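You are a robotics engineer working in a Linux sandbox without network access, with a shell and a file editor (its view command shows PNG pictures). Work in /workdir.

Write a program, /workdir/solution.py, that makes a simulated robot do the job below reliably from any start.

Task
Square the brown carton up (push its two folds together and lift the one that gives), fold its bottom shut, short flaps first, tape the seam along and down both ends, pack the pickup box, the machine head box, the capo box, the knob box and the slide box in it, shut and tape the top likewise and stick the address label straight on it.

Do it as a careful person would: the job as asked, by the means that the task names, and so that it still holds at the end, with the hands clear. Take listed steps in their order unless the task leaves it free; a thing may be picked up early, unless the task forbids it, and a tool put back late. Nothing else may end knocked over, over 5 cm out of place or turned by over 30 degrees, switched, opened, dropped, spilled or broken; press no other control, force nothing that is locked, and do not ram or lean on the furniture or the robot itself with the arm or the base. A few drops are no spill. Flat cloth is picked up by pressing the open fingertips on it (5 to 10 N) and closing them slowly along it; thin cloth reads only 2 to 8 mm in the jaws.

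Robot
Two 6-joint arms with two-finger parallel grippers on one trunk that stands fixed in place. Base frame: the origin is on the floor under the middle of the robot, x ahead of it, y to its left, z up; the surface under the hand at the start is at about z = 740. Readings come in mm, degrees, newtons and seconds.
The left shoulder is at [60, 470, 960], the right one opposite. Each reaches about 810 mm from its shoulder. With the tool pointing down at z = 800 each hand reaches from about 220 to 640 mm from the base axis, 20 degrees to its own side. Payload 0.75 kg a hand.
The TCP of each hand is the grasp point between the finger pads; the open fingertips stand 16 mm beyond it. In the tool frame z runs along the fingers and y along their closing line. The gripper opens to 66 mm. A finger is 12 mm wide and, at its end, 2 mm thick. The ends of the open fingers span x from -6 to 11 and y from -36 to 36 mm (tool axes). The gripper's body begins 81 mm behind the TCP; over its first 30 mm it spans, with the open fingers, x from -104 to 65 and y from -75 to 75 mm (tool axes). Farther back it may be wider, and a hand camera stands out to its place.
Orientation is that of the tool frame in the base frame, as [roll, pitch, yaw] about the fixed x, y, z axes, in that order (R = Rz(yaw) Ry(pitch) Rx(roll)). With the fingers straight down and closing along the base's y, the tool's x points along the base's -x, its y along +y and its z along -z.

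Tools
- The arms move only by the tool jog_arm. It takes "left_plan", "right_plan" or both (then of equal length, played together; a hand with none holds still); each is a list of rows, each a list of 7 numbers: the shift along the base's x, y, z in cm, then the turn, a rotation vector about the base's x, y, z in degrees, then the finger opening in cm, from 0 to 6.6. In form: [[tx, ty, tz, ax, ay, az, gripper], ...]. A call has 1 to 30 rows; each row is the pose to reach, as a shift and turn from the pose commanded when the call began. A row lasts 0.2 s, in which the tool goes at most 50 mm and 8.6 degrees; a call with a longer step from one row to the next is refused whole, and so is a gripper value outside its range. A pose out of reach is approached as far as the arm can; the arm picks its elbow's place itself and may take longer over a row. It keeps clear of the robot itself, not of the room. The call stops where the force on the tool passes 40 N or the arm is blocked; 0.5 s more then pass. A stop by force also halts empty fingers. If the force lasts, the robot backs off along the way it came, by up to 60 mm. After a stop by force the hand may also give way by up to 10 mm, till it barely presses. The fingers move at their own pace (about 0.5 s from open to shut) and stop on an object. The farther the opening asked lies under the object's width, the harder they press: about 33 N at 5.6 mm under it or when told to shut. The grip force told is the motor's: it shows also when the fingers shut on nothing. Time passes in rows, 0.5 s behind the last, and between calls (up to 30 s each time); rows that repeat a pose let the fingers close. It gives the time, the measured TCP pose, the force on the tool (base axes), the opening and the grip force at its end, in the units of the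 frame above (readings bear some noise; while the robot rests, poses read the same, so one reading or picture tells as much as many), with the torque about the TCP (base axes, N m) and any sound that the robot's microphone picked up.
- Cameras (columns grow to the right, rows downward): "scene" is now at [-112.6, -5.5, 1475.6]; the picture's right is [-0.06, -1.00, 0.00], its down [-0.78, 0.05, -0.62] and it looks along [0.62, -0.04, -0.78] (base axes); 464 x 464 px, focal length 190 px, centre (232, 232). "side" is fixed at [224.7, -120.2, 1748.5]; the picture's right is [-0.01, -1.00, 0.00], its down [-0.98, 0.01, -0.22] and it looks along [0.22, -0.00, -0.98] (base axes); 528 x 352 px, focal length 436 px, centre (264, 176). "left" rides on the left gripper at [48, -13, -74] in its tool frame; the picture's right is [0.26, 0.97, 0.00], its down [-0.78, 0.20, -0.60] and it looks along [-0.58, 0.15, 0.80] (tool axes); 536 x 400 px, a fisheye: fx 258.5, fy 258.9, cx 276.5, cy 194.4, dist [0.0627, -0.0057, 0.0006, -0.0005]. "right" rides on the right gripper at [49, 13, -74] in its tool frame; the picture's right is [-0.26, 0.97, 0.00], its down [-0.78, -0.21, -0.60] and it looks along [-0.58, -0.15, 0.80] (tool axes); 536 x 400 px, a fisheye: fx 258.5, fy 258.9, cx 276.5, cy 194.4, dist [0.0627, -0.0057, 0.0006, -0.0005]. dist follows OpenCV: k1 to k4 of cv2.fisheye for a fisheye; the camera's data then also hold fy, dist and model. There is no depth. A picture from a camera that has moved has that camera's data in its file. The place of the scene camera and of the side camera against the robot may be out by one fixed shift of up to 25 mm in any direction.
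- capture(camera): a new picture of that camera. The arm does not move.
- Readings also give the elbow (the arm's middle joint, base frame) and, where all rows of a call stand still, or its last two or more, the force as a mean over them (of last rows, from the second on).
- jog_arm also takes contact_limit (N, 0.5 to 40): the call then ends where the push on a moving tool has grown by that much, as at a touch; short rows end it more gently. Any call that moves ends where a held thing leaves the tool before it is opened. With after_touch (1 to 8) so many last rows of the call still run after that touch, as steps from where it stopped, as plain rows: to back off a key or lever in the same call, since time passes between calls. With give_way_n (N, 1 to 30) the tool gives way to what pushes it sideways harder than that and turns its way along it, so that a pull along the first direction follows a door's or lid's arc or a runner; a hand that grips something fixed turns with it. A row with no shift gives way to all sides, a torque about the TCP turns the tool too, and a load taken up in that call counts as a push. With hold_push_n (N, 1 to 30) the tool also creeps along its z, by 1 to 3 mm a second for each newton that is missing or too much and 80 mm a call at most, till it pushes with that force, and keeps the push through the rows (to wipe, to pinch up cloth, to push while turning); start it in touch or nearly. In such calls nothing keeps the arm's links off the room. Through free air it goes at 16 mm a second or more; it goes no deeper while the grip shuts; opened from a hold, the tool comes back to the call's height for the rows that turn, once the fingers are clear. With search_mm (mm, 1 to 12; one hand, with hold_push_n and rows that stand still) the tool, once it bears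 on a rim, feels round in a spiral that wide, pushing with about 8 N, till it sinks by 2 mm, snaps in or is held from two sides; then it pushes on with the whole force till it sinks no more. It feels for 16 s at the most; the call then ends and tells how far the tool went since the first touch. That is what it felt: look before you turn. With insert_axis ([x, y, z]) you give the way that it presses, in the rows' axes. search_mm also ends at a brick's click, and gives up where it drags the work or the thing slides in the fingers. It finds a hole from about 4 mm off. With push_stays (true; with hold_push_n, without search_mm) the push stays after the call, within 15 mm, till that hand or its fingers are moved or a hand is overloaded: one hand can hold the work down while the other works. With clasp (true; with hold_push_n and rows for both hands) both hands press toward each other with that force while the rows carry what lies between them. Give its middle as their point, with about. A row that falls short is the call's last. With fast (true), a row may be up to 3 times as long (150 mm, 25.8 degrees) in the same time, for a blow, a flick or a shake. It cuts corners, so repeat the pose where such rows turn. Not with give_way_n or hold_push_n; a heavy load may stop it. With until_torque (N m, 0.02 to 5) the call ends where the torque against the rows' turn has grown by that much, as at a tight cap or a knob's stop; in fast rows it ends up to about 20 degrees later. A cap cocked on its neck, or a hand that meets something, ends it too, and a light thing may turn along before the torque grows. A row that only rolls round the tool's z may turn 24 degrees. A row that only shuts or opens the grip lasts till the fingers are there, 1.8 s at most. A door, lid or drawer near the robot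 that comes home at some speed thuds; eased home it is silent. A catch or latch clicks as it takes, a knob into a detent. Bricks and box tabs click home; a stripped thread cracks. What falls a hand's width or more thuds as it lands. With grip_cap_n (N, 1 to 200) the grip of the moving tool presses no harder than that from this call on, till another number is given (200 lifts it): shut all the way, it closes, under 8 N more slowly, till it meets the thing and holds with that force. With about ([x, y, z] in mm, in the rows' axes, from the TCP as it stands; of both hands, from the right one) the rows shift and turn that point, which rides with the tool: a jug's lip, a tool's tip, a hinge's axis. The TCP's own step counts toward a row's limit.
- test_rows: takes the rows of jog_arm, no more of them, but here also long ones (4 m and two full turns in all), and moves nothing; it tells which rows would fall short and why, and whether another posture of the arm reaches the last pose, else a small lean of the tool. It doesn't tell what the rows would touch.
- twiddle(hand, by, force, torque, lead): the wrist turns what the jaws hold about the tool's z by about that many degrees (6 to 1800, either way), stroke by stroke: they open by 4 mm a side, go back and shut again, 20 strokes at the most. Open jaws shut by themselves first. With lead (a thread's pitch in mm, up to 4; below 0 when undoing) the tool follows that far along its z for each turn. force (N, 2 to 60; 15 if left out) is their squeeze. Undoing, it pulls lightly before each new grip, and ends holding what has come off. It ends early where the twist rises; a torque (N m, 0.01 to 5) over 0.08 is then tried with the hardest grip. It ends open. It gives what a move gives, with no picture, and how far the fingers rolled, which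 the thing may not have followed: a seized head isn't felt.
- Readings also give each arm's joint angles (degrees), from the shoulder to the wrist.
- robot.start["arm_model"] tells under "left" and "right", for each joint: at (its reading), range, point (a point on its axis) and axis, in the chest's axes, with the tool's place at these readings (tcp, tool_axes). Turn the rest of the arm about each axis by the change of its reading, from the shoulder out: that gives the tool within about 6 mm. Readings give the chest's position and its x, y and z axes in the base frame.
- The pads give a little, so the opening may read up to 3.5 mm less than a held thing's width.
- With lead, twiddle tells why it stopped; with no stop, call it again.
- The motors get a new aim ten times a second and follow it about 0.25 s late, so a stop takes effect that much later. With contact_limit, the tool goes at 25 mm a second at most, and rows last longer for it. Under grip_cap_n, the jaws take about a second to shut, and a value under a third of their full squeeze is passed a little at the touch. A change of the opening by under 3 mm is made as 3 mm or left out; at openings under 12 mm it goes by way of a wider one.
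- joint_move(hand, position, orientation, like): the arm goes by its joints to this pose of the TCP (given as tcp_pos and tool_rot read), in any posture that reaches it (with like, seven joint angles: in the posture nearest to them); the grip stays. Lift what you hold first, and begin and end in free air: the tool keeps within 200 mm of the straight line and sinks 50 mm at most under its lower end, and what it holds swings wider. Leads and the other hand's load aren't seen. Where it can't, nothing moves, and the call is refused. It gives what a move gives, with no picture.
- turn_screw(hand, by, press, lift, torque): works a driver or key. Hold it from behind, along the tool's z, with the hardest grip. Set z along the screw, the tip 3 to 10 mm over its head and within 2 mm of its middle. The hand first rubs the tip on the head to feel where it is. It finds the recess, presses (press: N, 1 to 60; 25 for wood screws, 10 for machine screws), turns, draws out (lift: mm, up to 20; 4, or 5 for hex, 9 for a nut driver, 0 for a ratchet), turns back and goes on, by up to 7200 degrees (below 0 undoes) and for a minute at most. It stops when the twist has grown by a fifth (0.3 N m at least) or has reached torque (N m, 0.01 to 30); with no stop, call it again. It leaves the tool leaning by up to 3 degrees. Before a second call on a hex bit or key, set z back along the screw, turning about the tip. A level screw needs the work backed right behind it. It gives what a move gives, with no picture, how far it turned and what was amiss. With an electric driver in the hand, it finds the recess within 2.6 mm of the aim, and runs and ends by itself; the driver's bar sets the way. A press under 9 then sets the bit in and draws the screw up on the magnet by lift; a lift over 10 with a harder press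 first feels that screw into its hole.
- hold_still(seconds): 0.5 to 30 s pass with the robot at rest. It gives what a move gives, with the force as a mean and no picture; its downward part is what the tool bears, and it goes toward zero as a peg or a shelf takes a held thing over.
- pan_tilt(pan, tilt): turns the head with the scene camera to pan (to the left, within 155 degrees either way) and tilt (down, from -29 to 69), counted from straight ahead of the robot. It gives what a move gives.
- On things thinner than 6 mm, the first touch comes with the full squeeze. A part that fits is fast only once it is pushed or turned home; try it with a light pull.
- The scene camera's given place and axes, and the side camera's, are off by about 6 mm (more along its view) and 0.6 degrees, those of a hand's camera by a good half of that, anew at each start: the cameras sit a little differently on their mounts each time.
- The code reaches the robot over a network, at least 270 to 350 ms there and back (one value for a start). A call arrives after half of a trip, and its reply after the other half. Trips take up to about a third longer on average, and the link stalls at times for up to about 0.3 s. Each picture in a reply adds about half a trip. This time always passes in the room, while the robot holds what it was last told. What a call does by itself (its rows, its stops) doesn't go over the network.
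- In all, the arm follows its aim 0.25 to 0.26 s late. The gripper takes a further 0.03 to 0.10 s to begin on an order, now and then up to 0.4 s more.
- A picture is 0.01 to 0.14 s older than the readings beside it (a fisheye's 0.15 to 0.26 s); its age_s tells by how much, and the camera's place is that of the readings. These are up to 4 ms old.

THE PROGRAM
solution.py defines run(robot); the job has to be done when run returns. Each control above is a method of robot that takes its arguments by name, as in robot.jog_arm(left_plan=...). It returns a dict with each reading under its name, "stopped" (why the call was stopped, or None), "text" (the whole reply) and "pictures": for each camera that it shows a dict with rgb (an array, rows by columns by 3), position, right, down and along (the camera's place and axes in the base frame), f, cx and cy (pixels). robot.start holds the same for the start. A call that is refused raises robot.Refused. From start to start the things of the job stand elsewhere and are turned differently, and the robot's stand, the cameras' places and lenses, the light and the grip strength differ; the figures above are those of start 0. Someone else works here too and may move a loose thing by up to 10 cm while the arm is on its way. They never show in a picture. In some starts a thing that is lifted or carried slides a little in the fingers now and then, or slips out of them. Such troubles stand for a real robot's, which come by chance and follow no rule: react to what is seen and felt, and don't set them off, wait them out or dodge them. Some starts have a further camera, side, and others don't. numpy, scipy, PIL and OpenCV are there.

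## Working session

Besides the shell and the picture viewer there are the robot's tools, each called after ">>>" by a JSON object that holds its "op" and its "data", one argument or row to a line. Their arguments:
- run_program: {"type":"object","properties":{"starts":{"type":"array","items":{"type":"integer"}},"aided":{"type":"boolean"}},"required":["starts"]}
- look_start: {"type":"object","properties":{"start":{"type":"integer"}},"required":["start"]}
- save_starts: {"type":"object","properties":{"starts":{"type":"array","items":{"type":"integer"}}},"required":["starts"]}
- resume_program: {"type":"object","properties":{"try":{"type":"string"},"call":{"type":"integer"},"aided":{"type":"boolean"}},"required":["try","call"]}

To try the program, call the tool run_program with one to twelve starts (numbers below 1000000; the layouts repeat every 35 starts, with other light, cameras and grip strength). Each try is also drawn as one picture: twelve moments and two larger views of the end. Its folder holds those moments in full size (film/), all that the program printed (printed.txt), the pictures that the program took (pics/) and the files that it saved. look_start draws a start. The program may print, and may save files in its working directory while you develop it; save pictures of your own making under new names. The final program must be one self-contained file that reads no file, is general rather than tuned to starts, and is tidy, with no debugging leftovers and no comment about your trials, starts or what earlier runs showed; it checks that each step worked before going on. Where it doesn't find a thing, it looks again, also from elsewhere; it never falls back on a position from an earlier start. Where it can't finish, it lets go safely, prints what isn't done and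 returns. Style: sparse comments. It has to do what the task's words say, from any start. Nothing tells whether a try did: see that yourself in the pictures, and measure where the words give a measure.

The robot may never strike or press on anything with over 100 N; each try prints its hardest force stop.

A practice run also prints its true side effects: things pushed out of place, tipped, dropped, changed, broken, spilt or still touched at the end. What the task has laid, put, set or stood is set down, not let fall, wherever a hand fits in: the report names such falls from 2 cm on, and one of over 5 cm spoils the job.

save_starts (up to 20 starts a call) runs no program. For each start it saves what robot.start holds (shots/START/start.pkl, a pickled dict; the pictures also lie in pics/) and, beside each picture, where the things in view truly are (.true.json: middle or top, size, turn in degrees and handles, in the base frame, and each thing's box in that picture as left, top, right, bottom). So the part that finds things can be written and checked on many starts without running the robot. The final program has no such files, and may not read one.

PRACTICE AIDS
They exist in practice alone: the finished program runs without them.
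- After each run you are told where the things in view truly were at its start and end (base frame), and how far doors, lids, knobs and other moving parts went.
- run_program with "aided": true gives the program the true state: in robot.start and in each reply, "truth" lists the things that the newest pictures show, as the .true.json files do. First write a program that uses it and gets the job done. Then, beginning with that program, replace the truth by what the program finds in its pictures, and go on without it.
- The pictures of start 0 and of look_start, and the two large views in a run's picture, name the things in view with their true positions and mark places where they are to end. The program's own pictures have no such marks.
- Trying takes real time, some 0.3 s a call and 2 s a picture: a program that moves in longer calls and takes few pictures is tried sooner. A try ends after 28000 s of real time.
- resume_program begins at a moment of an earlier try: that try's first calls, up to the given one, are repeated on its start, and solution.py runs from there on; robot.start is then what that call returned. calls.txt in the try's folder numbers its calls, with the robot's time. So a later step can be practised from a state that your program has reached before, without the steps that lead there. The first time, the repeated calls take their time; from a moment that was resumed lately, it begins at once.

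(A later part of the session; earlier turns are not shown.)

View /workdir/v/a.png

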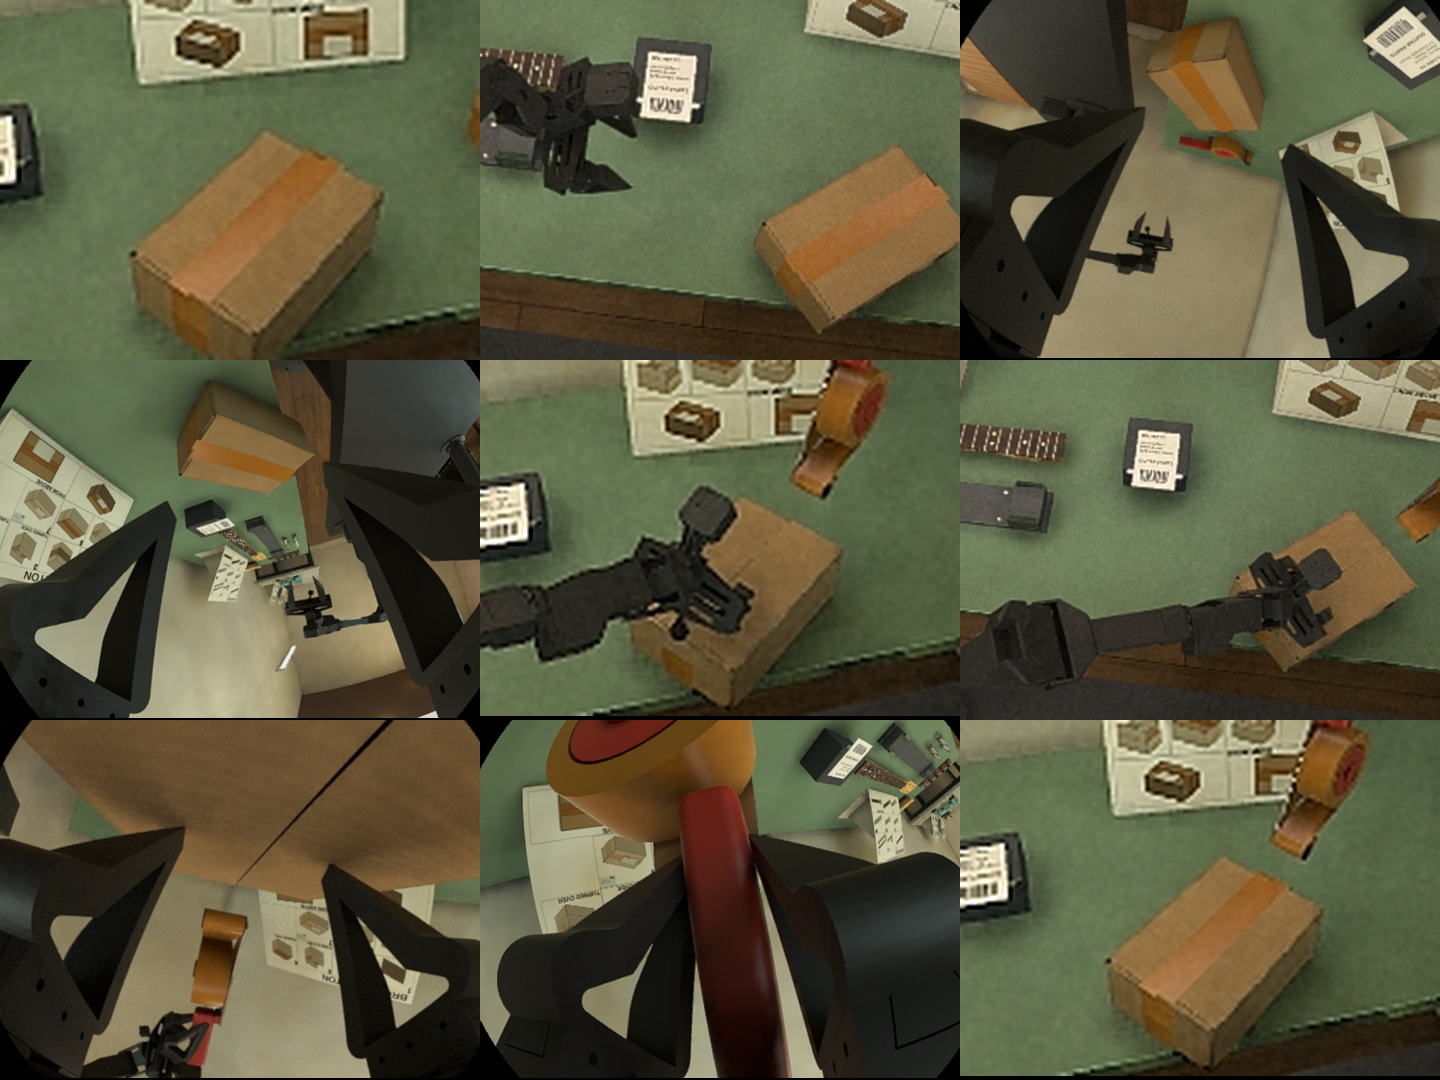

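```bash
cd /workdir && cat dev/sight.py; sed -n 1,330p dev/eyes.py
```

```text
# ---------------------------------------------------------------- pictures

BARE, BROWN, ORANGE, RED, YELLOW, BLUE, GREEN, PALE, DARK, HIDDEN = range(10)
# Chroma against the table's green: red minus green, yellow minus blue.
HUES = np.array([(BARE, 0, 0), (BROWN, .115, .09), (BROWN, .15, .13), (BROWN, .17, .2), (ORANGE, .23, .3), (ORANGE, .28, .4),
                 (RED, .25, .12), (RED, .42, .23), (YELLOW, .1, .24), (YELLOW, .16, .4), (BLUE, -.03, -.2), (GREEN, -.11, .01),
                 (DARK, .085, .045), (PALE, .07, .02), (PALE, .055, -.06), (PALE, .04, -.1)], np.float32)
FINGER = np.array([(-9, -2, 19), (-9, 6, 19), (-30, 40, -45), (-40, -12, -80), (26, 44, -75), (26, -6, -75), (14, 4, 19)], float)


def votes(own, behind=(BARE,)):
    """For each kind of pixel: 1 where it shows a thing, -1 where it shows what can only lie behind it."""
    table = np.zeros(10, np.float32)
    table[list(own)], table[list(behind)] = 1, -1
    return table


def table_tint(rgb):
    pixels = rgb[::2, ::2].reshape(-1, 3) + 4.0
    r, g, b = pixels.T
    return np.median(pixels[(r < 0.95 * g) & (b < 0.88 * g) & (r > 0.7 * g) & (g > 60)], axis=0)


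def sample(image, pixels, how=cv2.INTER_NEAREST):
    spots = pixels.reshape(len(pixels), -1, 2).astype(np.float32)
    return cv2.remap(image, spots, None, how).reshape(pixels.shape[:-1] + image.shape[2:])


class View:
    """A picture, its pixels sorted by colour, with its camera."""

    def __init__(self, name, picture, tint):
        self.name = name
        u, _, vt = np.linalg.svd(np.stack([picture["right"], picture["down"], picture["along"]], 1))
        self.given = self.pose = Pose(picture["position"], u @ vt)
        self.f, self.c = V(picture["f"], picture.get("fy", picture["f"])), V(picture["cx"], picture["cy"]) - 0.5
        self.k = np.array(picture["dist"], float) if picture.get("model") == "fisheye" else None
        self.colour = ((picture["rgb"] + 4.0) / tint).astype(np.float32)
        r, g, b = cv2.split(cv2.GaussianBlur(self.colour, (0, 0), 0.7))
        light = r + g + b
        hue = np.dstack([(r - g) / light, (r + g - 2 * b) / light / 1.732])
        nearest = np.argmin([((hue - known) ** 2).sum(2) for known in HUES[:, 1:]], axis=0)
        self.kind = HUES[nearest, 0].astype(np.uint8)
        self.kind[(self.kind == PALE) & (light < 3) | (light < 1.0)] = DARK
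        # White print on green has the table's hue.
        self.kind[cv2.morphologyEx((self.kind == GREEN).astype(np.uint8), cv2.MORPH_CLOSE, np.ones((7, 7))) > 0] = GREEN
        self.dim = (self.kind == DARK) | (self.kind == BARE) & (light < 1.6)

    def bulge(self, t):
        t2 = t * t
        return 1 + t2 * (self.k[0] + t2 * (self.k[1] + t2 * (self.k[2] + t2 * self.k[3])))

    def project(self, points):
        X = (np.asarray(points, float) - self.pose.p) @ self.pose.R
        if self.k is None:
            return X[..., :2] / np.maximum(X[..., 2:], 30) * self.f + self.c
        r = np.maximum(np.hypot(X[..., 0], X[..., 1]), 1e-9)
        t = np.arctan2(r, X[..., 2])
        return X[..., :2] * (t * self.bulge(np.minimum(t, 1.6)) / r)[..., None] * self.f + self.c

    def ground(self):
        """Where each pixel's ray meets the table's plane."""
        slopes = (np.dstack(np.indices(self.kind.shape)[::-1]) - self.c) / self.f
        if self.k is not None:
            t, r = np.linspace(0, 1.5, 200), np.linalg.norm(slopes, axis=2, keepdims=True) + 1e-9
            slopes *= np.interp(r, t * self.bulge(t), np.tan(t)) / r
        rays = slopes @ self.pose.R.T[:2] + self.pose.R[:, 2]
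        return self.pose.p + rays * (self.pose.p[2] - TABLE) / np.maximum(-rays[..., 2:], 0.05)

    def zoom(self, points):
        """Pixels to the millimetre."""
        return self.f[0] / np.linalg.norm(points - self.pose.p, axis=-1)

    def hide(self, balls, outlines=()):
        """Mark the dark pixels that may show the robot itself."""
        mask = np.zeros_like(self.kind)
        for ball, pixel in zip(balls, self.project(balls[:, :3])):
            if (ball[:3] - self.pose.p) @ self.pose.R[:, 2] > ball[3]:
                cv2.circle(mask, tuple(pixel.astype(int).tolist()), int((ball[3] + 18) * self.zoom(ball[:3]) * 1.15), 1, -1)
        for outline in outlines:
            cv2.fillPoly(mask, [cv2.convexHull(self.project(edge_points(outline[None])[0]).astype(np.int32))], 1)
        self.kind[(mask > 0) & self.dim] = HIDDEN

    def shadow(self, faces, scale=1):
        """The pixels that some faces cover."""
        mask = np.zeros(np.multiply(self.kind.shape, scale), np.uint8)
        points, along = edge_points(faces)
        corners = (self.project(points - along / 2) + 0.5) * scale - 0.5
        for polygon in np.round(corners * 16).astype(np.int32).reshape(len(faces), -1, 2):
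            cv2.fillPoly(mask, [polygon], 1, shift=4)
        return mask

    def cover(self, faces, vote):
        """By how many pixels a shape covers more of its colour than of the background."""
        return cv2.calcHist([self.kind], [0], self.shadow(faces), [10], [0, 10]).ravel() @ vote

    def edges(self, faces, vote, reach):
        """Pair the points on a shape's outline with the edges seen near them.
        Gives their numbers, normals, edge pixels and weights, and the weight of those that the picture belies."""
        points, along = edge_points(faces)
        pixels = self.project(points)
        within = np.all((pixels > 4) & (pixels < V(*self.kind.shape[::-1]) - 5), axis=1)
        if not within.any():
            return None
        step = (self.project(points + along * 0.01) - pixels) * 100
        length = np.linalg.norm(step, axis=1) + 1e-9
        normal = step[:, ::-1] * V(1, -1) / length[:, None]
        beside = sample(self.shadow(faces, 3), (pixels[:, None] + normal[:, None] * V(-0.8, -3.5, 0.8, 3.5)[:, None]) * 3 + 1)
        beside = beside.reshape(-1, 2, 2).any(2)
        index = np.flatnonzero(within & (beside[:, 0] != beside[:, 1]))
        if not len(index):
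            return None
        pixels, normal = pixels[index], normal[index] * np.where(beside[index, :1], 1, -1)
        weight = np.minimum(length[index] / 10, 1.5)
        scale = np.clip(1.7 * self.zoom(points[index]), 1, 3)[:, None]
        reach = int(round(reach * np.median(scale)))
        line = lambda t: pixels[:, None] + normal[:, None] * t[..., None]
        seen = sample(vote[self.kind], line(np.arange(-reach - 4, reach + 5)))
        runs = np.lib.stride_tricks.sliding_window_view(seen, 4, axis=1).mean(2)
        inner, outer = runs[:, :-5], runs[:, 5:]
        merit = np.where((inner > 0.45) & (outer < -0.7), inner - outer - np.abs(np.arange(-reach, reach + 1)) * 0.03, -9)
        found, at = merit.max(1) > -9, merit.argmax(1) - reach
        belied = ~found & ((inner[:, reach] < -0.7) | (outer[:, reach] > 0.7))
        colours = sample(self.colour, line(at[:, None] + np.arange(-2.5, 3)), cv2.INTER_LINEAR)
        colours -= colours[:, -1:]
        share = np.clip((colours * colours[:, :1]).sum(2) / ((colours[:, :1] ** 2).sum(2) + 1e-6), 0, 1)
        edge = line((at + np.clip(share.sum(1) - 3, -1.2, 1.2))[:, None])[:, 0]
        return index[found], (normal / scale)[found], edge[found], weight[found], weight[belied].sum()


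def fit(model, spread, views, reaches=(16, 9, 5, 3, 3), start=None):
    """Match shapes to their outlines in some views. model(x) gives the shapes as (faces, votes) and may move the views;
    spread is how far each x is likely to be from zero. Gives x and the weights of the outline that is met and missed."""
    x = np.zeros(len(spread)) if start is None else start / spread
    for reach in reaches:
        shapes, pairs, missed = model(x * spread), [], 0.0
        firsts = np.cumsum([0] + [faces.size * 2 for faces, _ in shapes])
        for view in views:
            found = [(first, view.edges(*shape, reach)) for first, shape in zip(firsts, shapes)]
            found = [(first + edges[0], *edges[1:]) for first, edges in found if edges]
            if found:
                missed += sum(edges[4] for edges in found)
                pairs.append((view, *(np.concatenate(column) for column in list(zip(*found))[:4])))
        if not pairs:
            return x * spread, 0.0, 0.0

        def gaps(x):
            points = np.vstack([edge_points(faces)[0] for faces, _ in model(x * spread)])
            return np.concatenate([((view.project(points[index]) - edge) * normal).sum(1) for view, index, normal, edge, _ in pairs])

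        gap, weight = gaps(x), np.concatenate([pair[4] for pair in pairs])
        slope = np.column_stack([(gaps(x + nudge) - gap) * 1e3 for nudge in np.eye(len(x)) * 1e-3])
        step = np.zeros(len(x))
        for soft in (reach / 1.5, reach / 3, reach / 4):
            heavy = slope.T * weight / (1 + ((gap + slope @ step) / soft) ** 2)
            step = -np.linalg.solve(heavy @ slope + np.eye(len(x)), heavy @ gap + x)
        x = x + step
    near = np.abs(gap + slope @ step) < 1.8
    model(x * spread)
    return x * spread, weight[near].sum(), missed + weight[~near].sum()


# ---------------------------------------------------------------- finding the things

CARTON_VOTES, FINGER_VOTES = votes([BROWN], (BARE, PALE)), votes([DARK, HIDDEN], range(DARK))
LABEL_VOTES, GUN_VOTES = votes([PALE], (BARE, DARK, BROWN, ORANGE)), votes([RED, ORANGE])
BOX_KINDS = dict(zip(BOXES, (DARK, RED, BLUE, YELLOW, GREEN)))
# The looks of things: their parts as (faces, votes).
FLAT = [(Carton(Pose((-WIDE, 0, 0)), skew=2).skin(), CARTON_VOTES)]
GUN = [(gun_shape()[0], GUN_VOTES)]
WHOLE_GUN = [(np.vstack(gun_shape()), votes([RED, ORANGE, BROWN], (BARE, PALE)))]
STICKER = [(cuboid(LABEL)[:1], LABEL_VOTES)]
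DISPENSER = STICKER + [(cuboid(FEEDER) + V(26, 0, -FEEDER[2] / 2), votes([DARK]))]
FINGERTIP = np.array([(-1.5, 0, 16), (8.7, 0.2, 16), (14.8, 15.5, -16), (-12.2, 2.7, -16)])
GRID = np.dstack(np.meshgrid(np.arange(150.0, 900, 5), np.arange(-950.0, 700, 5), [0.0], indexing="ij"))
CAMERAS = ("scene", "side", "left", "right")
# How far the cameras' mounts, and the arms' joints and feet, may be off.
ERRORS = np.r_[[12, 12, 12, .5, .5, .5] * 2, [1.5, 1.5, 1.5, .25, .25, .25] * 2, [.8, .8, .8, 2.5, 2.5, 2.5, 4, 4, 4] * 2]


def slid(pose, x):
    return pose @ place(x[0], x[1], 0, x[2])


def posed(pose, parts):
    return [(pose @ faces, vote) for faces, vote in parts]


def box_looks(name, size, behind=(BARE,)):
    return [(cuboid(size), votes([BOX_KINDS[name]], behind))]


def both_fingers(points, opening):
    return np.array([(points + EY * opening / 2) * V(1, side, 1) for side in (1, -1)])


def cells(points):
    return (points[..., 1::-1] - GRID[0, 0, 1::-1]) / 5


def charted(chart, points):
    return sample(chart.astype(np.uint8), cells(points)) > 0


def patch(points):
    """The convex part of the map that some points span."""
    return cv2.fillPoly(np.zeros(GRID.shape[:2], np.uint8), [cv2.convexHull(np.round(cells(points)).astype(np.int32))], 1) > 0


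def tally(views, vote, z):
    """A map of the table: the mean vote of the views on each point at a height."""
    total, count = 0.0, 0.5
    for view in views:
        kind = sample(view.kind + 1, view.project(GRID + EZ * z))
        total = total + np.r_[0, vote][kind]
        count = count + ((kind > 0) & (kind != HIDDEN + 1))
    return total / count


def empty(views, points):
    """Which points some view looks through to the bare table."""
    bare = lambda view: cv2.erode((view.kind == BARE).astype(np.uint8), np.ones((3, 3)))
    return sum(sample(bare(view), view.project(points)) for view in views) > len(views) // 12


def peaks(chart, size, among):
    """The places on a map that stand out as blobs of a size, the clearest first."""
    chart = ndimage.gaussian_filter(chart, size / 25) - ndimage.gaussian_filter(np.maximum(chart, 0), size / 7)
    tops = among & (chart == ndimage.maximum_filter(chart, int(size / 8)))
    return GRID[tops][np.argsort(-chart[tops])]


class Match:
    """Where a thing was found, and how much of its outline the pictures bear out and belie."""

    def __init__(self, thing, met, missed):
        self.thing, self.met, self.missed = thing, met, missed
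        self.score, self.share = met - missed, met / (met + missed + 1)


def best(matches):
    return max(matches, key=lambda match: match.score, default=Match(None, 0, 0))


def locate(parts, guesses, views, reaches=(16, 9, 5, 3, 3)):
    """The best match of a thing that rests on something, from some first guesses."""
    def match(guess, reaches):
        x, met, missed = fit(lambda x: posed(slid(guess, x), parts), V(25, 25, 15), views, reaches)
        return Match(slid(guess, x), met, missed)
    if len(guesses) > 1:
        cover = lambda guess: sum(view.cover(*part) for view in views for part in posed(guess, parts))
        guesses = sorted(guesses, key=cover, reverse=True)[:max(2, len(guesses) // 3)]
        guesses = [best(match(guess, reaches[:-1]) for guess in guesses).thing]
    return match(guesses[0], reaches)


def in_hand(parts, tool, hold, views, spread):
    """How a held thing has settled between the fingers: the tool in its frame."""
    moved = lambda x: hold @ Pose(x[:3], turn(x[3:])).inv()
    x, met, missed = fit(lambda x: posed(tool @ moved(x).inv(), parts), spread, views, (16, 12, 9, 5, 3, 3))
    return Match(moved(x), met, missed)


def printed(box, size, views):
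    """Whether a box's top shows white print on black, as no shadow does."""
    top = box @ (np.array([list(product(np.linspace(-0.4, 0.4, 20), np.linspace(-0.4, 0.4, 10), [0.5]))]) * size)
    shares = (np.bincount(sample(view.kind + 1, view.project(top))[0], minlength=11)[1:] / 200 for view in views)
    return any(share[PALE] > 0.08 and share[DARK:].sum() > 0.3 and share[PALE:].sum() > 0.85 for share in shares)


def varied(carton, x):
    return Carton(slid(carton.frame, x), carton.standing, np.clip(carton.skew + x[3], 1, 130), carton.flaps + x[4:], carton.floored)


def leeway(carton):
    """How far the carton's place, skew and flaps may differ from what is expected."""
    return V(20, 20, 8, 1e-3 if carton.floored else 5, *[12 if carton.skew > 60 else 1e-3] * 4)


def match_carton(carton, views):
    x, met, missed = fit(lambda x: [(varied(carton, x).skin(), CARTON_VOTES)], leeway(carton), views, (16, 10, 6, 4, 3, 3))
    return Match(varied(carton, x), met, missed)


def brown_covered(carton, views):
    skin = carton.skin()
    return sum(view.cover(skin, CARTON_VOTES) / (np.count_nonzero(view.kind == BROWN) + 3000) for view in views)


def grope_for_carton(carton, views):
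    """A first guess at a carton that is far from what was expected."""
    merit = lambda x: brown_covered(varied(carton, x), views) - np.abs(x).sum() / 5000
    x, steps = np.zeros(8), np.diag([30, 30, 8, 12, 15, 15, 15, 15])
    for span in (4, 4, 3, 2):
        for k in range(8):
            if leeway(varied(carton, x))[k] > 1:
                tries = [x + steps[k] * n for n in range(-2 * span, 2 * span + 1) if k > 2 or abs(n) <= span]
                x = max((y for y in tries if np.all(np.abs(carton.flaps + y[4:] - 30) < 75)), key=merit, default=x)
        steps = steps * 0.7
    return varied(carton, x)


class Eyes:
    def __init__(self, rig):
        self.rig, self.room, self.arms = rig, rig.room, {arm.name: arm for arm in rig.arms}
        pictures = rig.robot.start["pictures"]
        self.tints = {name: table_tint(picture["rgb"]) for name, picture in pictures.items()}
        self.fixed = [name for name in CAMERAS[:2] if name in pictures]
        self.lens = {name: arm.raw.inv() @ V(*pictures[name]["position"]) for name, arm in self.arms.items()}
        self.mounts, self.errors = {name: Pose() for name in CAMERAS}, np.zeros(len(ERRORS))
        self.nominal = dict(self.mounts)
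        self.boxes, self.sizes, self.ways = {}, dict(BOXES), {}
        self.carton = self.last_seen = self.label = self.gun = self.top = self.free = None
        self.aside = np.zeros(3)

    # -- cameras

    def see(self, *names):
        views = []
        for name in names or (*self.fixed, *self.arms):
            view = View(name, self.rig.robot.capture(camera=name)["pictures"][name], self.tints[name])
            fingers, arm = (), self.arms.get(name)
            if arm:
                view.q, view.opening, view.tool = arm.q_now, arm.width, arm.raw
                fingers = arm.now @ both_fingers(FINGER, arm.width)
            self.seat(view)
            view.hide(np.vstack([other.balls(other.q_now)[:11 if other is arm else None] for other in self.rig.arms]), fingers)
            if self.top is not None:
                self.hide_floor(view)
            views.append(view)
        return views

    def hide_floor(self, view):
        ground = view.ground()
        view.kind[(view.kind == BROWN) & (ground[..., 0] < 420) & ~charted(self.top, ground)] = HIDDEN

    def seat(self, view):
        view.pose = view.given @ self.mounts[view.name]
        if view.name in self.arms:
            arm = self.arms[view.name]
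            view.pose = arm.true(view.q) @ arm.fk(view.q).inv() @ view.pose

    def facing(self, arm, eye, target, roll):
        """The tool pose that puts a hand's camera at a point, with the target clear of the fingers."""
        sight = Pose(self.lens[arm.name], axes(V(-0.3, 0.08 * arm.side, 0.95), x=EX))
        return Pose(eye, axes(target - eye, x=-EZ) @ Rz(roll)) @ sight.inv()

    def aim(self, arm, target, eyes):
        rolls = (0, 30, -30, 60, -60, 90, -90, 135, -135, 180)
        self.rig.begin(arm, [[[self.facing(arm, eye, target, roll)]] for eye in eyes for roll in rolls], 66)

    def stand_back(self, *arms):
        for arm in arms or self.rig.arms:
            eye = (V(340, 240, 1090) if arm.side > 0 else V(330, -560, 1130)) + self.aside
            if np.linalg.norm(arm.aim @ self.lens[arm.name] - eye) > 45 or arm.grip < 66:
                self.aim(arm, WORK.p + EZ * 90, [eye, eye + V(-30, 30 * arm.side, 20)])

    def lost(self, name):
        """The next look will be from elsewhere."""
        self.aside = Rz(self.rig.dice.uniform(0, 360)) @ V(70, 0, 0)
        return Mishap(f"the {name} isn't to be seen")

    # -- the survey

    def survey(self):
        """Find the things, the errors of the arms and cameras, and the free room."""
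        self.room.update(low=(Pose((500, 0, 760)), (600, 2000, 200)), tall=(Pose((850, 0, 870)), (440, 2000, 280)))
        self.stand_back()
        for _ in range(3):
            views = self.see()
            self.find_table(views[:len(self.fixed)])
            flat = best(self.search(FLAT, TABLE, 260, views[:len(self.fixed)], range(-120, 60, 30), reaches=(12, 8, 5, 3))).thing
            for arm in self.rig.arms:
                far = V(470, 170, TABLE) if arm.side > 0 else V(520, -560, TABLE)
                near, between, last = (flat.p + (far - flat.p) * share for share in (0.1, 0.5, 0.9))
                views += self.tour(arm, [near, between if arm.side > 0 else (flat.p + V(450, 100, TABLE)) / 2, last])
                self.stand_back(arm)
            if self.take_stock(views, flat):
                del self.room["low"], self.room["tall"]
                return
        raise Trouble("not all things of the job are to be seen")

    def tour(self, arm, targets):
        """Pictures from a hand in many postures."""
        low, high = (V(200, -40, 990), V(500, 380, 1130)) if arm.side > 0 else (V(200, -620, 990), V(520, -60, 1130))
        other, dice, views = self.rig.other(arm), self.rig.dice, []
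        for _ in range(400):
            eye, target = dice.uniform(low, high), targets[len(views) % len(targets)]
            if len(views) < 9 and np.linalg.norm(eye - target) < 480:
                pose = self.facing(arm, eye, target, 100 * len(views) + dice.uniform(-40, 40))
                cost, _, path = self.rig.choose(arm, [[[pose]]], (), other.balls(other.q))
                if cost < 8:
                    self.rig.travel(arm, path[0], 66)
                    views += self.see(arm.name)
        return views

    def find_table(self, views):
        bare = ndimage.binary_opening(tally(views, votes([BARE], ()), TABLE) > 0.3, iterations=2)
        patches = ndimage.label(bare)[0]
        large = bare & (np.bincount(patches.ravel())[patches] > 300)
        if not large.any():
            raise Trouble("the table isn't to be seen")
        self.top = patch(GRID[large])
        # The table's right end stands against a wall.
        self.room["wall"] = (Pose((300, min(GRID[large][:, 1].min(), -720) - 110, 1000)), (2000, 200, 1000))

    def search(self, parts, z, size, views, yaws, anchor=np.zeros(3), among=True, count=1, reaches=(16, 9, 5, 3, 3)):
        """Matches of a thing all over the table. Its first part has a blob of some size at the anchor."""
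        spots = peaks(tally(views, parts[0][1], z + anchor[2]), size, self.top & among)[:count]
        return [locate(parts, [place(*spot[:2], z, yaw) @ Pose(-anchor * V(1, 1, 0)) for yaw in yaws], views, reaches) for spot in spots]

    def find_mount(self, views):
        """Where a hand's camera sits against its fingertips."""
        views = [copy(view) for view in views]

        def model(x):
            for view in views:
                view.pose = view.tool.inv() @ view.given @ Pose(x[:3], turn(x[3:]))
            return [(both_fingers(FINGERTIP, views[0].opening), FINGER_VOTES)]
        x = fit(model, V(5, 5, 5, .15, .15, .15), views, (9, 5, 3, 2, 1))[0]
        return Pose(x[:3], turn(x[3:]))

    def calibrate(self, views, things, reaches):
        """Fit the errors of the cameras and arms together with the places of some things, each a (pose, parts)."""
        def model(x):
            for name, k in zip(CAMERAS, range(0, 24, 6)):
                self.mounts[name] = self.nominal[name] @ Pose(x[k:k + 3], turn(x[k + 3:k + 6]))
            for arm, k in zip(self.rig.arms, (24, 33)):
                arm.offset, arm.shift = x[k:k + 6], x[k + 6:k + 9]
            for view in views:
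                self.seat(view)
            return sum((posed(slid(pose, x[42 + 3 * k:]), parts) for k, (pose, parts) in enumerate(things)), [])
        x, met, missed = fit(model, np.r_[ERRORS, [20, 20, 5] * len(things)], views, reaches,
                             np.r_[self.errors, [0, 0, 0] * len(things)])
        self.errors = x[:42]
        return Match([slid(thing[0], x[42 + 3 * k:]) for k, thing in enumerate(things)], met, missed)

    def take_stock(self, views, flat):
        for name in self.arms:
            self.nominal[name] = self.find_mount([view for view in views if view.name == name][::2])
        for attempt in range(6):
            self.errors = ERRORS * self.rig.dice.normal(size=len(ERRORS)) * min(attempt, 0.8)
            match = self.calibrate(views, [(flat, FLAT)], (70, 50, 35, 20, 12, 8, 4))
            if match.share > 0.87:
                break
        else:
            return False
        flat, = match.thing
        self.find_table(views)
        self.carton = self.last_seen = Carton(flat @ Pose((-WIDE, 0, 0)), skew=2)
        self.expect()
        found = [self.search_gun(views), self.search_label(views)]
        if min(match.share for match in found) < 0.5:
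            return False
        self.put_gun(found[0].thing)
        self.put_label(found[1].thing)
        found += [self.search_box(name, BOXES[name], views) for name in BOXES]
        if min(match.share for match in found) < 0.5:
            return False
        looks = [FLAT, GUN, STICKER] + [box_looks(name, size) for name, size in BOXES.items()]
        whole = self.calibrate(views, list(zip([flat] + [match.thing for match in found], looks)), (10, 5, 3, 3))
        flat, gun, label, *boxes = whole.thing
        self.expect(frame=flat @ Pose((-WIDE, 0, 0)))
        self.put_gun(gun)
        self.put_label(label)
        for name, box in zip(BOXES, boxes):
            self.put_box(name, box)
        log('stock', round(whole.share, 2), [(round(m.met), round(m.missed)) for m in found])
        if whole.share > 0.75:
            self.map_clutter(views)
        return whole.share > 0.75

    def map_clutter(self, views):
        """All that isn't seen to be empty, and is none of the job's things, is to be kept off."""
        top = ndimage.binary_erosion(self.top, iterations=3)
        self.free = top & (empty(views, GRID + EZ * TABLE) | self.under(("carton", "gun", "feeder", *BOXES), 24))
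        solid, points = ndimage.binary_opening(top & ~self.free)[::2, ::2], [np.zeros((1, 3))]
        for height in range(5, 280, 10):
            level = GRID[::2, ::2] + EZ * (TABLE + height)
            solid = solid & ~empty(views, level)
            points.append(level[ndimage.binary_opening(solid, np.ones((2, 2)))])
        self.room.clutter = cKDTree(np.vstack(points))
        self.free |= ~top & np.roll(self.free, -5, axis=0)

    def under(self, names, margin):
        """The part of the map that some of the room's blocks stand on."""
        return np.any([np.all(np.abs(pose.inv() @ GRID)[..., :2] < np.divide(size, 2)[:2] + margin, axis=2)
                       for name, (pose, size) in self.room.items() if name.startswith(names)], axis=0)

    def besides(self, *names):
```

```bash
cd /workdir && sed -n 330,530p dev/eyes.py; sed -n 12,101p dev/things.py; cat dev/aid.py | head -120
```

```text
    def besides(self, *names):
        region = ndimage.binary_erosion(self.top, iterations=3) if self.free is None else ndimage.binary_dilation(self.free, iterations=4)
        return region & ~self.under(names, 5)

    # -- the gun and the label

    def put_gun(self, gun):
        self.gun = gun
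        self.room.update({"gun": (gun @ Pose(ROLL), (108, 108, 58)), "gun handle": (gun @ Pose((0, -35, 0)), (310, 58, 40))})

    def search_gun(self, views, parts=GUN, rest=Pose()):
        roll, among = rest @ ROLL + EZ * 20, self.besides("feeder", *BOXES) & (GRID[..., 1] < 100)
        spots = peaks(tally(views, GUN_VOTES, TABLE + 29 + roll[2]), 110, self.top & among)[:2]
        match = best(locate(posed(rest, parts), [place(*spot[:2], TABLE + 29, yaw) @ Pose(-roll * V(1, 1, 0))], views)
                     for spot in spots for yaw in range(0, 360, 30))
        return Match(match.thing and match.thing @ rest, match.met, match.missed)

    def look_at_gun(self, least=0.55):
        match = locate(GUN, [self.gun], self.see(*self.fixed, "right"))
        check('gun', match)
        if match.share > least and match.met > 15:
            self.put_gun(match.thing)
            return self.gun
        return None

    def find_gun(self):
        """The gun, however it has come to rest."""
        last = self.gun
        if last.R[2, 2] > 0.999 and self.look_at_gun(0.75) and self.gun.gap(last)[0] < 20:
            return self.gun
        views = self.hunt(V(*last.p[:2], TABLE), [self.arms["right"]])
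        rested = [self.search_gun(views, WHOLE_GUN, rest) for rest in GUN_RESTS]
        # It may also lean on something, or hang over the table's edge.
        free = [(rest.thing, in_hand(WHOLE_GUN, rest.thing, Pose(), views, V(15, 15, 15, 10, 10, 15))) for rest in rested if rest.thing]
        match = best(Match(gun @ fitted.thing.inv(), fitted.met, fitted.missed) for gun, fitted in free)
        log('   rests', [(round(m.met), round(m.missed)) for m in rested], [(round(m.met), round(m.missed)) for _, m in free])
        if rested[0].share > max(0.6, match.share - 0.08):
            match = rested[0]
        check('gun', match, match.thing and match.thing.R[2])
        if match.share < 0.5 or match.met < 25:
            raise self.lost("tape gun")
        self.put_gun(match.thing)
        return self.gun

    def gun_in_hand(self, arm, hold, views=None):
        views = views or self.see()
        slipped = lambda angle: in_hand(WHOLE_GUN, arm.now, hold @ Pose(R=Ry(angle)), views, V(6, 2, 6, 2.5, 8, 2.5))
        match = slipped(0)
        if match.share < 0.6:
            match = best([match, *map(slipped, (-20, 20, -40, 40, -60, 60))])
        check('gun', Match(arm.now @ match.thing.inv(), match.met, match.missed), hold.gap(match.thing))
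        return match.thing if match.share > 0.5 else hold

    def put_label(self, label):
        self.label = label
        self.room["feeder"] = (label @ Pose((14, 0, -37)), (142, 120, 76))

    def search_label(self, views):
        match = best(self.search(DISPENSER, TABLE + FEEDER[2], 90, views, range(-90, 91, 30), among=self.besides("gun"), count=6))
        return locate(STICKER, [match.thing], views, (5, 3, 3)) if match.thing else match

    def look_at_label(self):
        views = self.see()
        match = locate(STICKER, [self.label], views)
        if match.share < 0.6:
            match = best([match, self.search_label(views)])
        check('label', match)
        if match.share < 0.5:
            raise self.lost("label")
        self.put_label(match.thing)
        return self.label

    def label_on_feeder(self):
        match = locate(STICKER, [self.label], self.see(), (5, 3, 3))
        check('label', match, 0)
        return match.share > 0.6 and match.met > 15

    def label_on_carton(self, spot):
        match = locate(STICKER, [spot], self.see())
        check('label', match, (spot.inv() @ match.thing).p, (spot.inv() @ match.thing).yaw)
        return match.share > 0.5

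    # -- the boxes

    def put_box(self, name, box):
        self.boxes[name] = place(*box.p[:2], TABLE + self.sizes[name][2] / 2, box.yaw)
        self.room[name] = (self.boxes[name], self.sizes[name])

    def search_box(self, name, size, views, among=True):
        dark = BOX_KINDS[name] == DARK
        among = among & self.besides("feeder", "gun", *(other for other in self.boxes if dark and other != name))
        matches = self.search(box_looks(name, size), TABLE + size[2] / 2, BOXES[name][0], views, range(0, 180, 30),
                              EZ * size[2] / 4, among, 20 if dark else 3)
        return best(match for match in matches if not dark or printed(match.thing, size, views) or match.share > 0.9)

    def find_box(self, name, views, reach=0, least=4):
        """Whether a box is where it was, or else within some reach of that place on any of its sides."""
        size, last = self.sizes[name], self.boxes[name]
        match = locate(box_looks(name, size), [last], views)
        if BOX_KINDS[name] == DARK and printed(match.thing, size, views):
            # Its outline doesn't show against other dark things.
            match = Match(match.thing, match.met, match.missed / 4)
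        doubtful = match.missed > 0.4 * match.met + 3
        among = (np.linalg.norm((GRID - last.p)[..., :2], axis=2) < reach) & (GRID[..., 0] < 800)
        for order in ([0, 1, 2], [0, 2, 1], [1, 2, 0]) if doubtful and reach else ():
            other = self.search_box(name, BOXES[name][order], views, among)
            if other.share > 0.6 and other.score > max(least, 1.15 * match.score):
                match, size = other, BOXES[name][order]
        check(name, match, size)
        if doubtful and not reach:
            return False
        if match.share > 0.55 and match.met > 4:
            self.sizes[name] = size
            self.put_box(name, match.thing)
        return match.share > 0.55 or match.missed < 3

    def look_at_boxes(self, views=None):
        views = views or self.see()
        for name in [name for name in reversed(BOXES) if name in self.boxes and not self.find_box(name, views)]:
            views = self.hunt(self.boxes[name].p, self.rig.arms)
            if not any(self.find_box(name, views, reach) for reach in (160, np.inf)):
                raise self.lost(name)

    def hunt(self, target, arms):
        """Pictures of the place where a thing was, also from near by."""
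        views = []
        self.stand_back()
        for arm in arms:
            eyes = [target + unit(arm.shoulder - target) * V(far, far, 0) + self.aside + EZ * 330 for far in (100, 180, 260, 340, 20)]
            with suppress(Mishap):
                self.aim(arm, target, eyes)
                views += self.see(arm.name)
            self.stand_back(arm)
        return views + self.see()

    def look_at_box(self, name, arm):
        return self.boxes[name] if self.find_box(name, self.see(*self.fixed, arm.name), 160, 18) else None

    def box_in_hand(self, name, arm, hold):
        match = in_hand(box_looks(name, self.sizes[name], (BARE, BROWN)), arm.now, hold, self.see(*self.fixed, arm.name),
                        V(8, 1, 8, 1.5, 8, 1.5))
        check(name, Match(arm.now @ match.thing.inv(), match.met, match.missed), hold.gap(match.thing))
        return match.thing if match.share > 0.7 and match.met > 12 else hold

    def box_in_carton(self, name):
        """Whether a box that has slipped out over the carton lies in it."""
        rim = self.carton.frame
        if np.any(np.abs(rim.inv() @ self.boxes[name].p)[:2] > INNER + 30):
            return False
        views, inside = self.hunt(rim.p, self.rig.arms[1:])[:1], patch(rim @ cuboid((*2 * INNER, 0))[0])
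        shown = [ndimage.uniform_filter(tally(views, votes([BOX_KINDS[name]], ()), TABLE + z), 5)[inside].max() for z in (30, 70)]
        log('in carton', name, shown)
        return max(shown) > 0.3

    # -- the carton

    def expect(self, **state):
        self.carton = self.carton.but(**state)
        self.ways[self.carton.standing] = self.carton
        self.room["carton"] = self.carton.block()

    def search_carton(self, way, views):
        """A first guess at the carton anywhere on the table, lying or standing in some way."""
        spot = peaks(tally(views, CARTON_VOTES, TABLE + 80), 240, self.top)[0]
        frame = way.frame + (spot - way.block()[0].p) * V(1, 1, 0)
        return max((way.but(frame=frame.turned(EZ * yaw, spot)) for yaw in range(-90, 91, 15)),
                   key=lambda guess: brown_covered(guess, views))

    def look_at_carton(self, views=None):
        views = views or self.see()
        match = match_carton(self.carton, views)
        for k, guess in enumerate((self.carton, self.last_seen, *self.ways.values())):
            if match.share < (0.9 if k < 2 else 0.78):
                other = match_carton(grope_for_carton(guess if k < 2 else self.search_carton(guess, views), views), views)
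                gain = brown_covered(other.thing, views) - brown_covered(match.thing, views)
                log('    alt', k, round(gain, 3), round(other.share, 2), round(match.share, 2))
                match = other if gain > 0.015 and other.share > match.share - 0.03 else match
        check('carton', match, views)
        if match.share < 0.6:
            raise self.lost("carton")
        self.carton = self.last_seen = match.thing
        self.expect()
        return self.carton

    def seam_taped(self):
        """Whether the flaps lie shut with tape along the seam, and whether tape shows on both end walls."""
        views = self.see()
        carton = self.look_at_carton(views)
        strips = [(EZ, [(x + dx, y, 2) for dx in range(-20, 21, 5) for y in (-10, 10)]) for x in (-95, -45, 0, 45, 95)]
        strips += [(EX * end, [(end * (LONG + 2), y, z) for y in range(-12, 13, 4) for z in (-15, -20, -25)]) for end in (1, -1)]

        def contrast(view, points):
            """How much more orange a strip is than the card on both sides of it."""
            colour = sample(view.colour, view.project(carton.frame @ (points + EY * V(0, -50, 50)[:, None, None]))) + 1e-3
            strip, *sides = np.median(np.log(colour[..., 0] / colour[..., 2]), axis=1)
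            return strip - max(sides)
        shown = [max((contrast(view, points) for view in views if unit(carton.frame.inv() @ view.pose.p - points[0]) @ normal > 0.15),
                     default=0) for normal, points in strips]
        log('TAPE', [round(float(s), 2) for s in shown], carton.flaps)
        return carton.flaps[2:].min() > 68 and min(shown[:5]) > 0.22, min(shown[5:]) > 0.09
GUN_RESTS = (Pose(), Pose(EZ * 20, Ry(-20.5) @ Rx(-90)), Pose(EZ * 16, Ry(-6) @ Rx(90)), Pose(EZ * -4, Rx(180)))
# Where both hands can work on the standing carton, and the heights of its rim when it is bottom up and upright.
WORK, BOTTOM_UP, UPRIGHT = place(378, -182, TABLE, -52), HIGH + FLAP, HIGH + CARD / 2
INWARD = (EX, -EX, EY, -EY)


def cuboid(size):
    ring = np.array([(1, 1, 1), (1, -1, 1), (-1, -1, 1), (-1, 1, 1)])
    return np.array([np.roll(ring, k, 1) * side for k in range(3) for side in (1, -1)]) * np.divide(size, 2)


def drum(centre, radius, height):
    stave = cuboid((2 * radius, 0.4 * radius, height))[:4]
    return np.vstack([place(*centre, yaw) @ stave for yaw in np.arange(8) * 22.5])


def edge_points(faces, count=6):
    """Points round each face, and the directions of the edges that they lie on."""
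    along = (np.roll(faces, -1, 1) - faces)[:, :, None] / count + np.zeros((count, 1))
    return (faces[:, :, None] + along * (np.arange(count)[:, None] + 0.5)).reshape(-1, 3), along.reshape(-1, 3)


class Carton:
    """Lying, its frame is on the table under the lowest wall and its open end is toward -y.
    Standing, its frame is in the middle of the upper rim. The flaps are those of the open end."""

    def __init__(self, frame, standing=False, skew=90.0, flaps=(0, 0, 0, 0), floored=False):
        self.frame, self.standing, self.skew, self.floored = frame, standing, skew, floored
        self.flaps = np.array(flaps, float)

    def but(self, **state):
        return Carton(**{**vars(self), **state})

    @property
    def rim(self):
        if self.standing:
            return self.frame
        return self.frame @ Pose((INNER[1] * cosd(self.skew), -HIGH / 2, CARD + INNER[1] * sind(self.skew)), Rx(90))

    def faces(self):
        """Walls and flaps as rectangles, in the base frame."""
        across = INNER[1] * V(cosd(self.skew), sind(self.skew), 0)
        corner = lambda i, j: EX * INNER[0] * i + across * j
        hinges = [(corner(-1, 1), corner(-1, -1)), (corner(1, -1), corner(1, 1)),
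                  (corner(-1, -1), corner(1, -1)), (corner(1, 1), corner(-1, 1))]
        faces = []
        for k, (a, b) in enumerate(hinges):
            inward, drop = np.cross(EZ, unit(b - a)), EZ * (4 if k < 2 else 0)
            a, b = a - inward * CARD / 2, b - inward * CARD / 2
            faces.append([a - drop, b - drop, b + drop - EZ * HIGH, a + drop - EZ * HIGH])
            for base, up, angle in ((-drop, EZ, self.flaps[k]), (drop - EZ * HIGH, -EZ, 90 * self.floored)):
                out = FLAP * (up * cosd(angle) + inward * sind(angle))
                c, d = a + base + unit(b - a) * 3, b + base - unit(b - a) * 3
                faces.append([c, d, d + out, c + out])
        return self.rim @ np.array(faces)

    def skin(self):
        faces = self.faces()
        normal = np.cross(faces[:, 1] - faces[:, 0], faces[:, 2] - faces[:, 1])[:, None]
        normal *= CARD / 2 / np.linalg.norm(normal, axis=2, keepdims=True)
        return np.vstack([faces + normal, faces - normal])

    def sweep(self, way, skip=0):
        """Points all over the carton as it goes along with a way's poses."""
        points = way[0].inv() @ edge_points(self.faces())[0]
        return np.vstack([pose @ points for pose in dense(way, 40, 15)[skip:]])

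    def block(self):
        points = self.frame.inv() @ self.faces().reshape(-1, 3)
        low, high = points.min(0), points.max(0)
        return self.frame @ Pose((low + high) / 2), high - low + 4


def on_flap(k, angle, radius, along=0.0, off=5.0):
    """A point over the outer face of a flap, in the rim's frame."""
    inward = INWARD[k]
    hinge = -inward * LONG - EZ * 4 + EY * along if k < 2 else -inward * WIDE + EX * along
    return hinge + radius * (EZ * cosd(angle) + inward * sind(angle)) + off * (EZ * sind(angle) - inward * cosd(angle))


def gun_shape():
    """The roll and the handle; the tape on its way, and the roller."""
    return (np.vstack([drum(ROLL, 53.6, 49), cuboid((129, 20, 30)) + V(-90, -18, -1)]),
            np.vstack([place(107, -13, 0, -61.3) @ cuboid((106, 1, 48)), drum(ROLLER, 11, 48)]))


def gun_at(x, z, tilt):
    """The tape gun with its roller at a place over the seam, in the rim's frame."""
    R = np.stack([-EZ, EX, -EY], 1) @ Rz(-tilt)
    return Pose(V(x, 0, z) - R @ ROLLER, R)

import pickle
np.set_printoptions(precision=1,suppress=True,linewidth=200)
def truth(r): return {t['name']:t for t in r.get('truth',[])}
def cstate(r):
    T=truth(r); s=''
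    c=T.get('brown carton')
    if c: s+=f"C{[int(x) for x in c['centre']]} yaw{c['yaw']:.0f} tilt{c['tilt']} "
    for n,t in sorted(T.items()):
        if 'now' in t and 'carton' in n: s+=''.join(w[0] for w in n.split()[2:])+f"={t['now']:g} "
    return s
def log(*a):
    with open('log.txt','a') as f: print(*a,file=f)
def show(rig,tag,*arms):
    log(f"{tag} t{rig.reply['clock']:.0f}",*[f"{a.name[0]}{a.now.p} e{a.now.p-a.aim.p} F{a.force} w{a.width}" for a in arms],'|',cstate(rig.reply), *[l for l in rig.reply['text'].split('\n') if 'sound' in l or 'heard' in l])
def snap(rig,*cams):
    for c in cams: r=rig.robot.capture(camera=c)
    return r
def goto(rig,goals,grip=None):
    for a,p in goals.items():
        q=a.ik(p,a.q)
        if q is None: raise Trouble(f'{a.name} no ik {p.p}')
        rig.travel(a,q,grip)
CAMT={'left':Pose(V(48,-13,-74),axes(V(-0.58,0.15,0.80),x=V(0.26,0.97,0))),'right':Pose(V(49,13,-74),axes(V(-0.58,-0.15,0.80),x=V(-0.26,0.97,0)))}
def look(h,target,along,dist,up):
    return Pose(target-unit(along)*dist,axes(along,y=np.asarray(up,float)))@CAMT[h].inv()
import io, base64
class Counted:
    T={}; last=0; R=None; LINES=set(); first=0
    def __init__(s,robot,n=0): s._r=robot; s.n=n; s.start=robot.start; s.Refused=robot.Refused
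    def __getattr__(s,k):
        f=getattr(s._r,k)
        def g(**kw):
            s.n+=1; Counted.last=s.n; r=f(**kw)
            for l in r['text'].split('\n'):
                key=re.sub(r'[-0-9.]+','',l)
                if key not in Counted.LINES and 'truly' not in l:
                    Counted.LINES.add(key)
                    if s.n>s.first+12: log('TEXT',s.n,l[:300])
            if k!='capture': Counted.T={}; Counted.R={q:v for q,v in r.items() if q.startswith(('left','right'))}
            else:
                Counted.T.update(truth(r))
                with open('looks.pkl','ab') as o: pickle.dump((s.n,kw['camera'],Counted.R,r.get('truth')),o)
            return r
        return g
def checkpoint(name,obj,robot):
    class P(pickle.Pickler):
        def persistent_id(s,o):
            if o is robot: return 'robot'
            if isinstance(o,type) and globals().get(o.__name__) is o and o.__module__==Pose.__module__: return o.__name__
            if isinstance(o,np.ndarray) and o.dtype==np.uint8 and o.size>200000: return 'none'
    with open(f'ck_{name}.pkl','wb') as f:
        pickle.dump(robot.n,f); P(f).dump(obj)
    log('CHECKPOINT',name,robot.n)
def restore(robot):
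    class U(pickle.Unpickler):
        def persistent_load(s,k): return robot if k=='robot' else None if k=='none' else globals()[k]
    got=[]
    for c in CKPT if isinstance(CKPT,list) else [CKPT]:
        f=io.BytesIO(base64.b64decode(c)); got.append((pickle.load(f),U(f).load()))
    robot.n,o=min(got,key=lambda g:abs(g[1].rig.reply['clock']-robot.start.get('clock',0)))
    Counted.first=robot.n
    o.eyes.__dict__.setdefault('ways',{}); o.__dict__.setdefault('barred',[]); o.__dict__.setdefault('spoilt',[]); o.__dict__.setdefault('awkward',False); o.__dict__.setdefault('skimming',-2.5)
    if 'wall' not in o.room and o.eyes.top is not None: o.room['wall']=(Pose((300,min(GRID[o.eyes.top][:,1].min(),-720)-110,1000)),(2000,200,1000))
    return o
def cal20(rig):
    L,R=rig.arms
    L.offset,L.shift=V(0.31,0.33,-0.47,-1.32,-0.31,-1.17),V(-3.56,-1.61,-0.31)
    R.offset,R.shift=V(0.95,-0.05,0.29,-3.31,1.71,2.29),V(6.71,3.86,0.81)
def view(arm,target,along,dist,zmin=800,avoid=()):
    """feasible pose whose camera sits at target-along*dist and looks roughly at target"""
    best=None
    for extra in (0,40,80,120,160,220):
      for roll in range(-180,180,20):
        for ax in (0,15,30,-15):
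          for ay in (0,20,-20):
            P=look(arm.name,target,along,dist+extra,EZ if abs(unit(along)[2])<0.95 else EX)
            C=P@CAMT[arm.name]; C=C@Pose((0,0,0),Rz(roll)@Rx(-ax)@Ry(ay)); P=C@CAMT[arm.name].inv()
            pts=P@np.array([[0,36,16],[0,-36,16],[65,0,-62],[-104,0,-100],[-104,0,-150],[0,75,-81],[0,-75,-81],[0,0,-200.]])
            if pts[:,2].min()<zmin: continue
            q=arm.ik(P,arm.q)
            if q is None or np.any(q<Q_LOW+5) or np.any(q>Q_HIGH-5): continue
            if any(clearance(arm.balls(q),b)<10 for b in avoid): continue
            cost=extra*0.5+abs(roll)*0.2+abs(ax)+abs(ay)+np.abs(q-arm.q).max()*0.1
            if best is None or cost<best[0]: best=(cost,P)
      if best: return best[1]
    raise Trouble('no view')
def start_for(arm,poses):
    ok=[q for q in arm.postures(poses[0]) if arm.follow(dense(poses),q) is not None]
    return min(ok,key=lambda q:np.abs(q-arm.q).max(),default=None)
DRY=False
def why(rig,arm,poses,ignore=()):
    poses=dense(poses)
    if not arm.postures(poses[0]): print('no posture; wrist dist',np.linalg.norm(poses[0].p-poses[0].R[:,2]*HAND-arm.shoulder))
    for first in arm.postures(poses[0]):
        path=arm.follow(poses,first)
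        if path is None: print('cannot follow from',first); continue
        Q=np.array(path); gaps={}
        for n in rig.room:
            if n in ignore: continue
            g=gauge([rig.room[n]]); gaps[n]=round(min(g(arm.balls(q)).min() for q in path))
        o=rig.other(arm); gaps['arm']=round(min(clearance(arm.balls(q),o.balls(o.q)) for q in path))
        print(Q[0],Q[-1],'slack',round(min((Q-Q_LOW).min(),(Q_HIGH-Q).min())),'jerk',round(np.abs(np.diff(Q,axis=0)).max(initial=0)),{k:g for k,g in gaps.items() if g<25})
def explain(rig,arm,plans,ignore=(),beside=None):
    out=[]
    for plan in plans:
        poses=dense(sum(plan,[])); rs=[]
        for first in arm.postures(poses[0]):
            path=arm.follow(poses,first)
            if path is None:
                k=next(i for i in range(len(poses)) if arm.follow(poses[:i+1],first) is None); rs.append((-50,f'follow{k}/{len(poses)}'+('far' if np.linalg.norm(poses[k].p-poses[k].R[:,2]*HAND-arm.shoulder)>603 else ''))); continue
            Q=np.array(path); B=[arm.balls(q) for q in path]; A=np.vstack(B); g={n:gauge([b])(A).min() for n,b in rig.room.items() if not n.startswith(ignore)}
            g['clutter']=(rig.room.clutter.query(A[:,:3])[0]-A[:,3]).min(); g['elbow']=min(map(arm.elbow_room,B)); S=np.minimum(Q-Q_LOW,Q_HIGH-Q).min(0); g[f'q{S.argmin()}']=S.min()-8; g['jerk']=21-np.abs(np.diff(Q,axis=0)).max(initial=0)
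            if beside is not None: g['arm']=clearance(A,beside)+10
            k=min(g,key=g.get); rs.append((g[k],f'{k}{g[k]:.0f}'))
        out.append(max(rs,default=(-99,'far' if np.linalg.norm(poses[0].p-poses[0].R[:,2]*HAND-arm.shoulder)>603 else 'limits')))
    return ' '.join(dict.fromkeys(s for _,s in sorted(out,reverse=True)))[:200]
```

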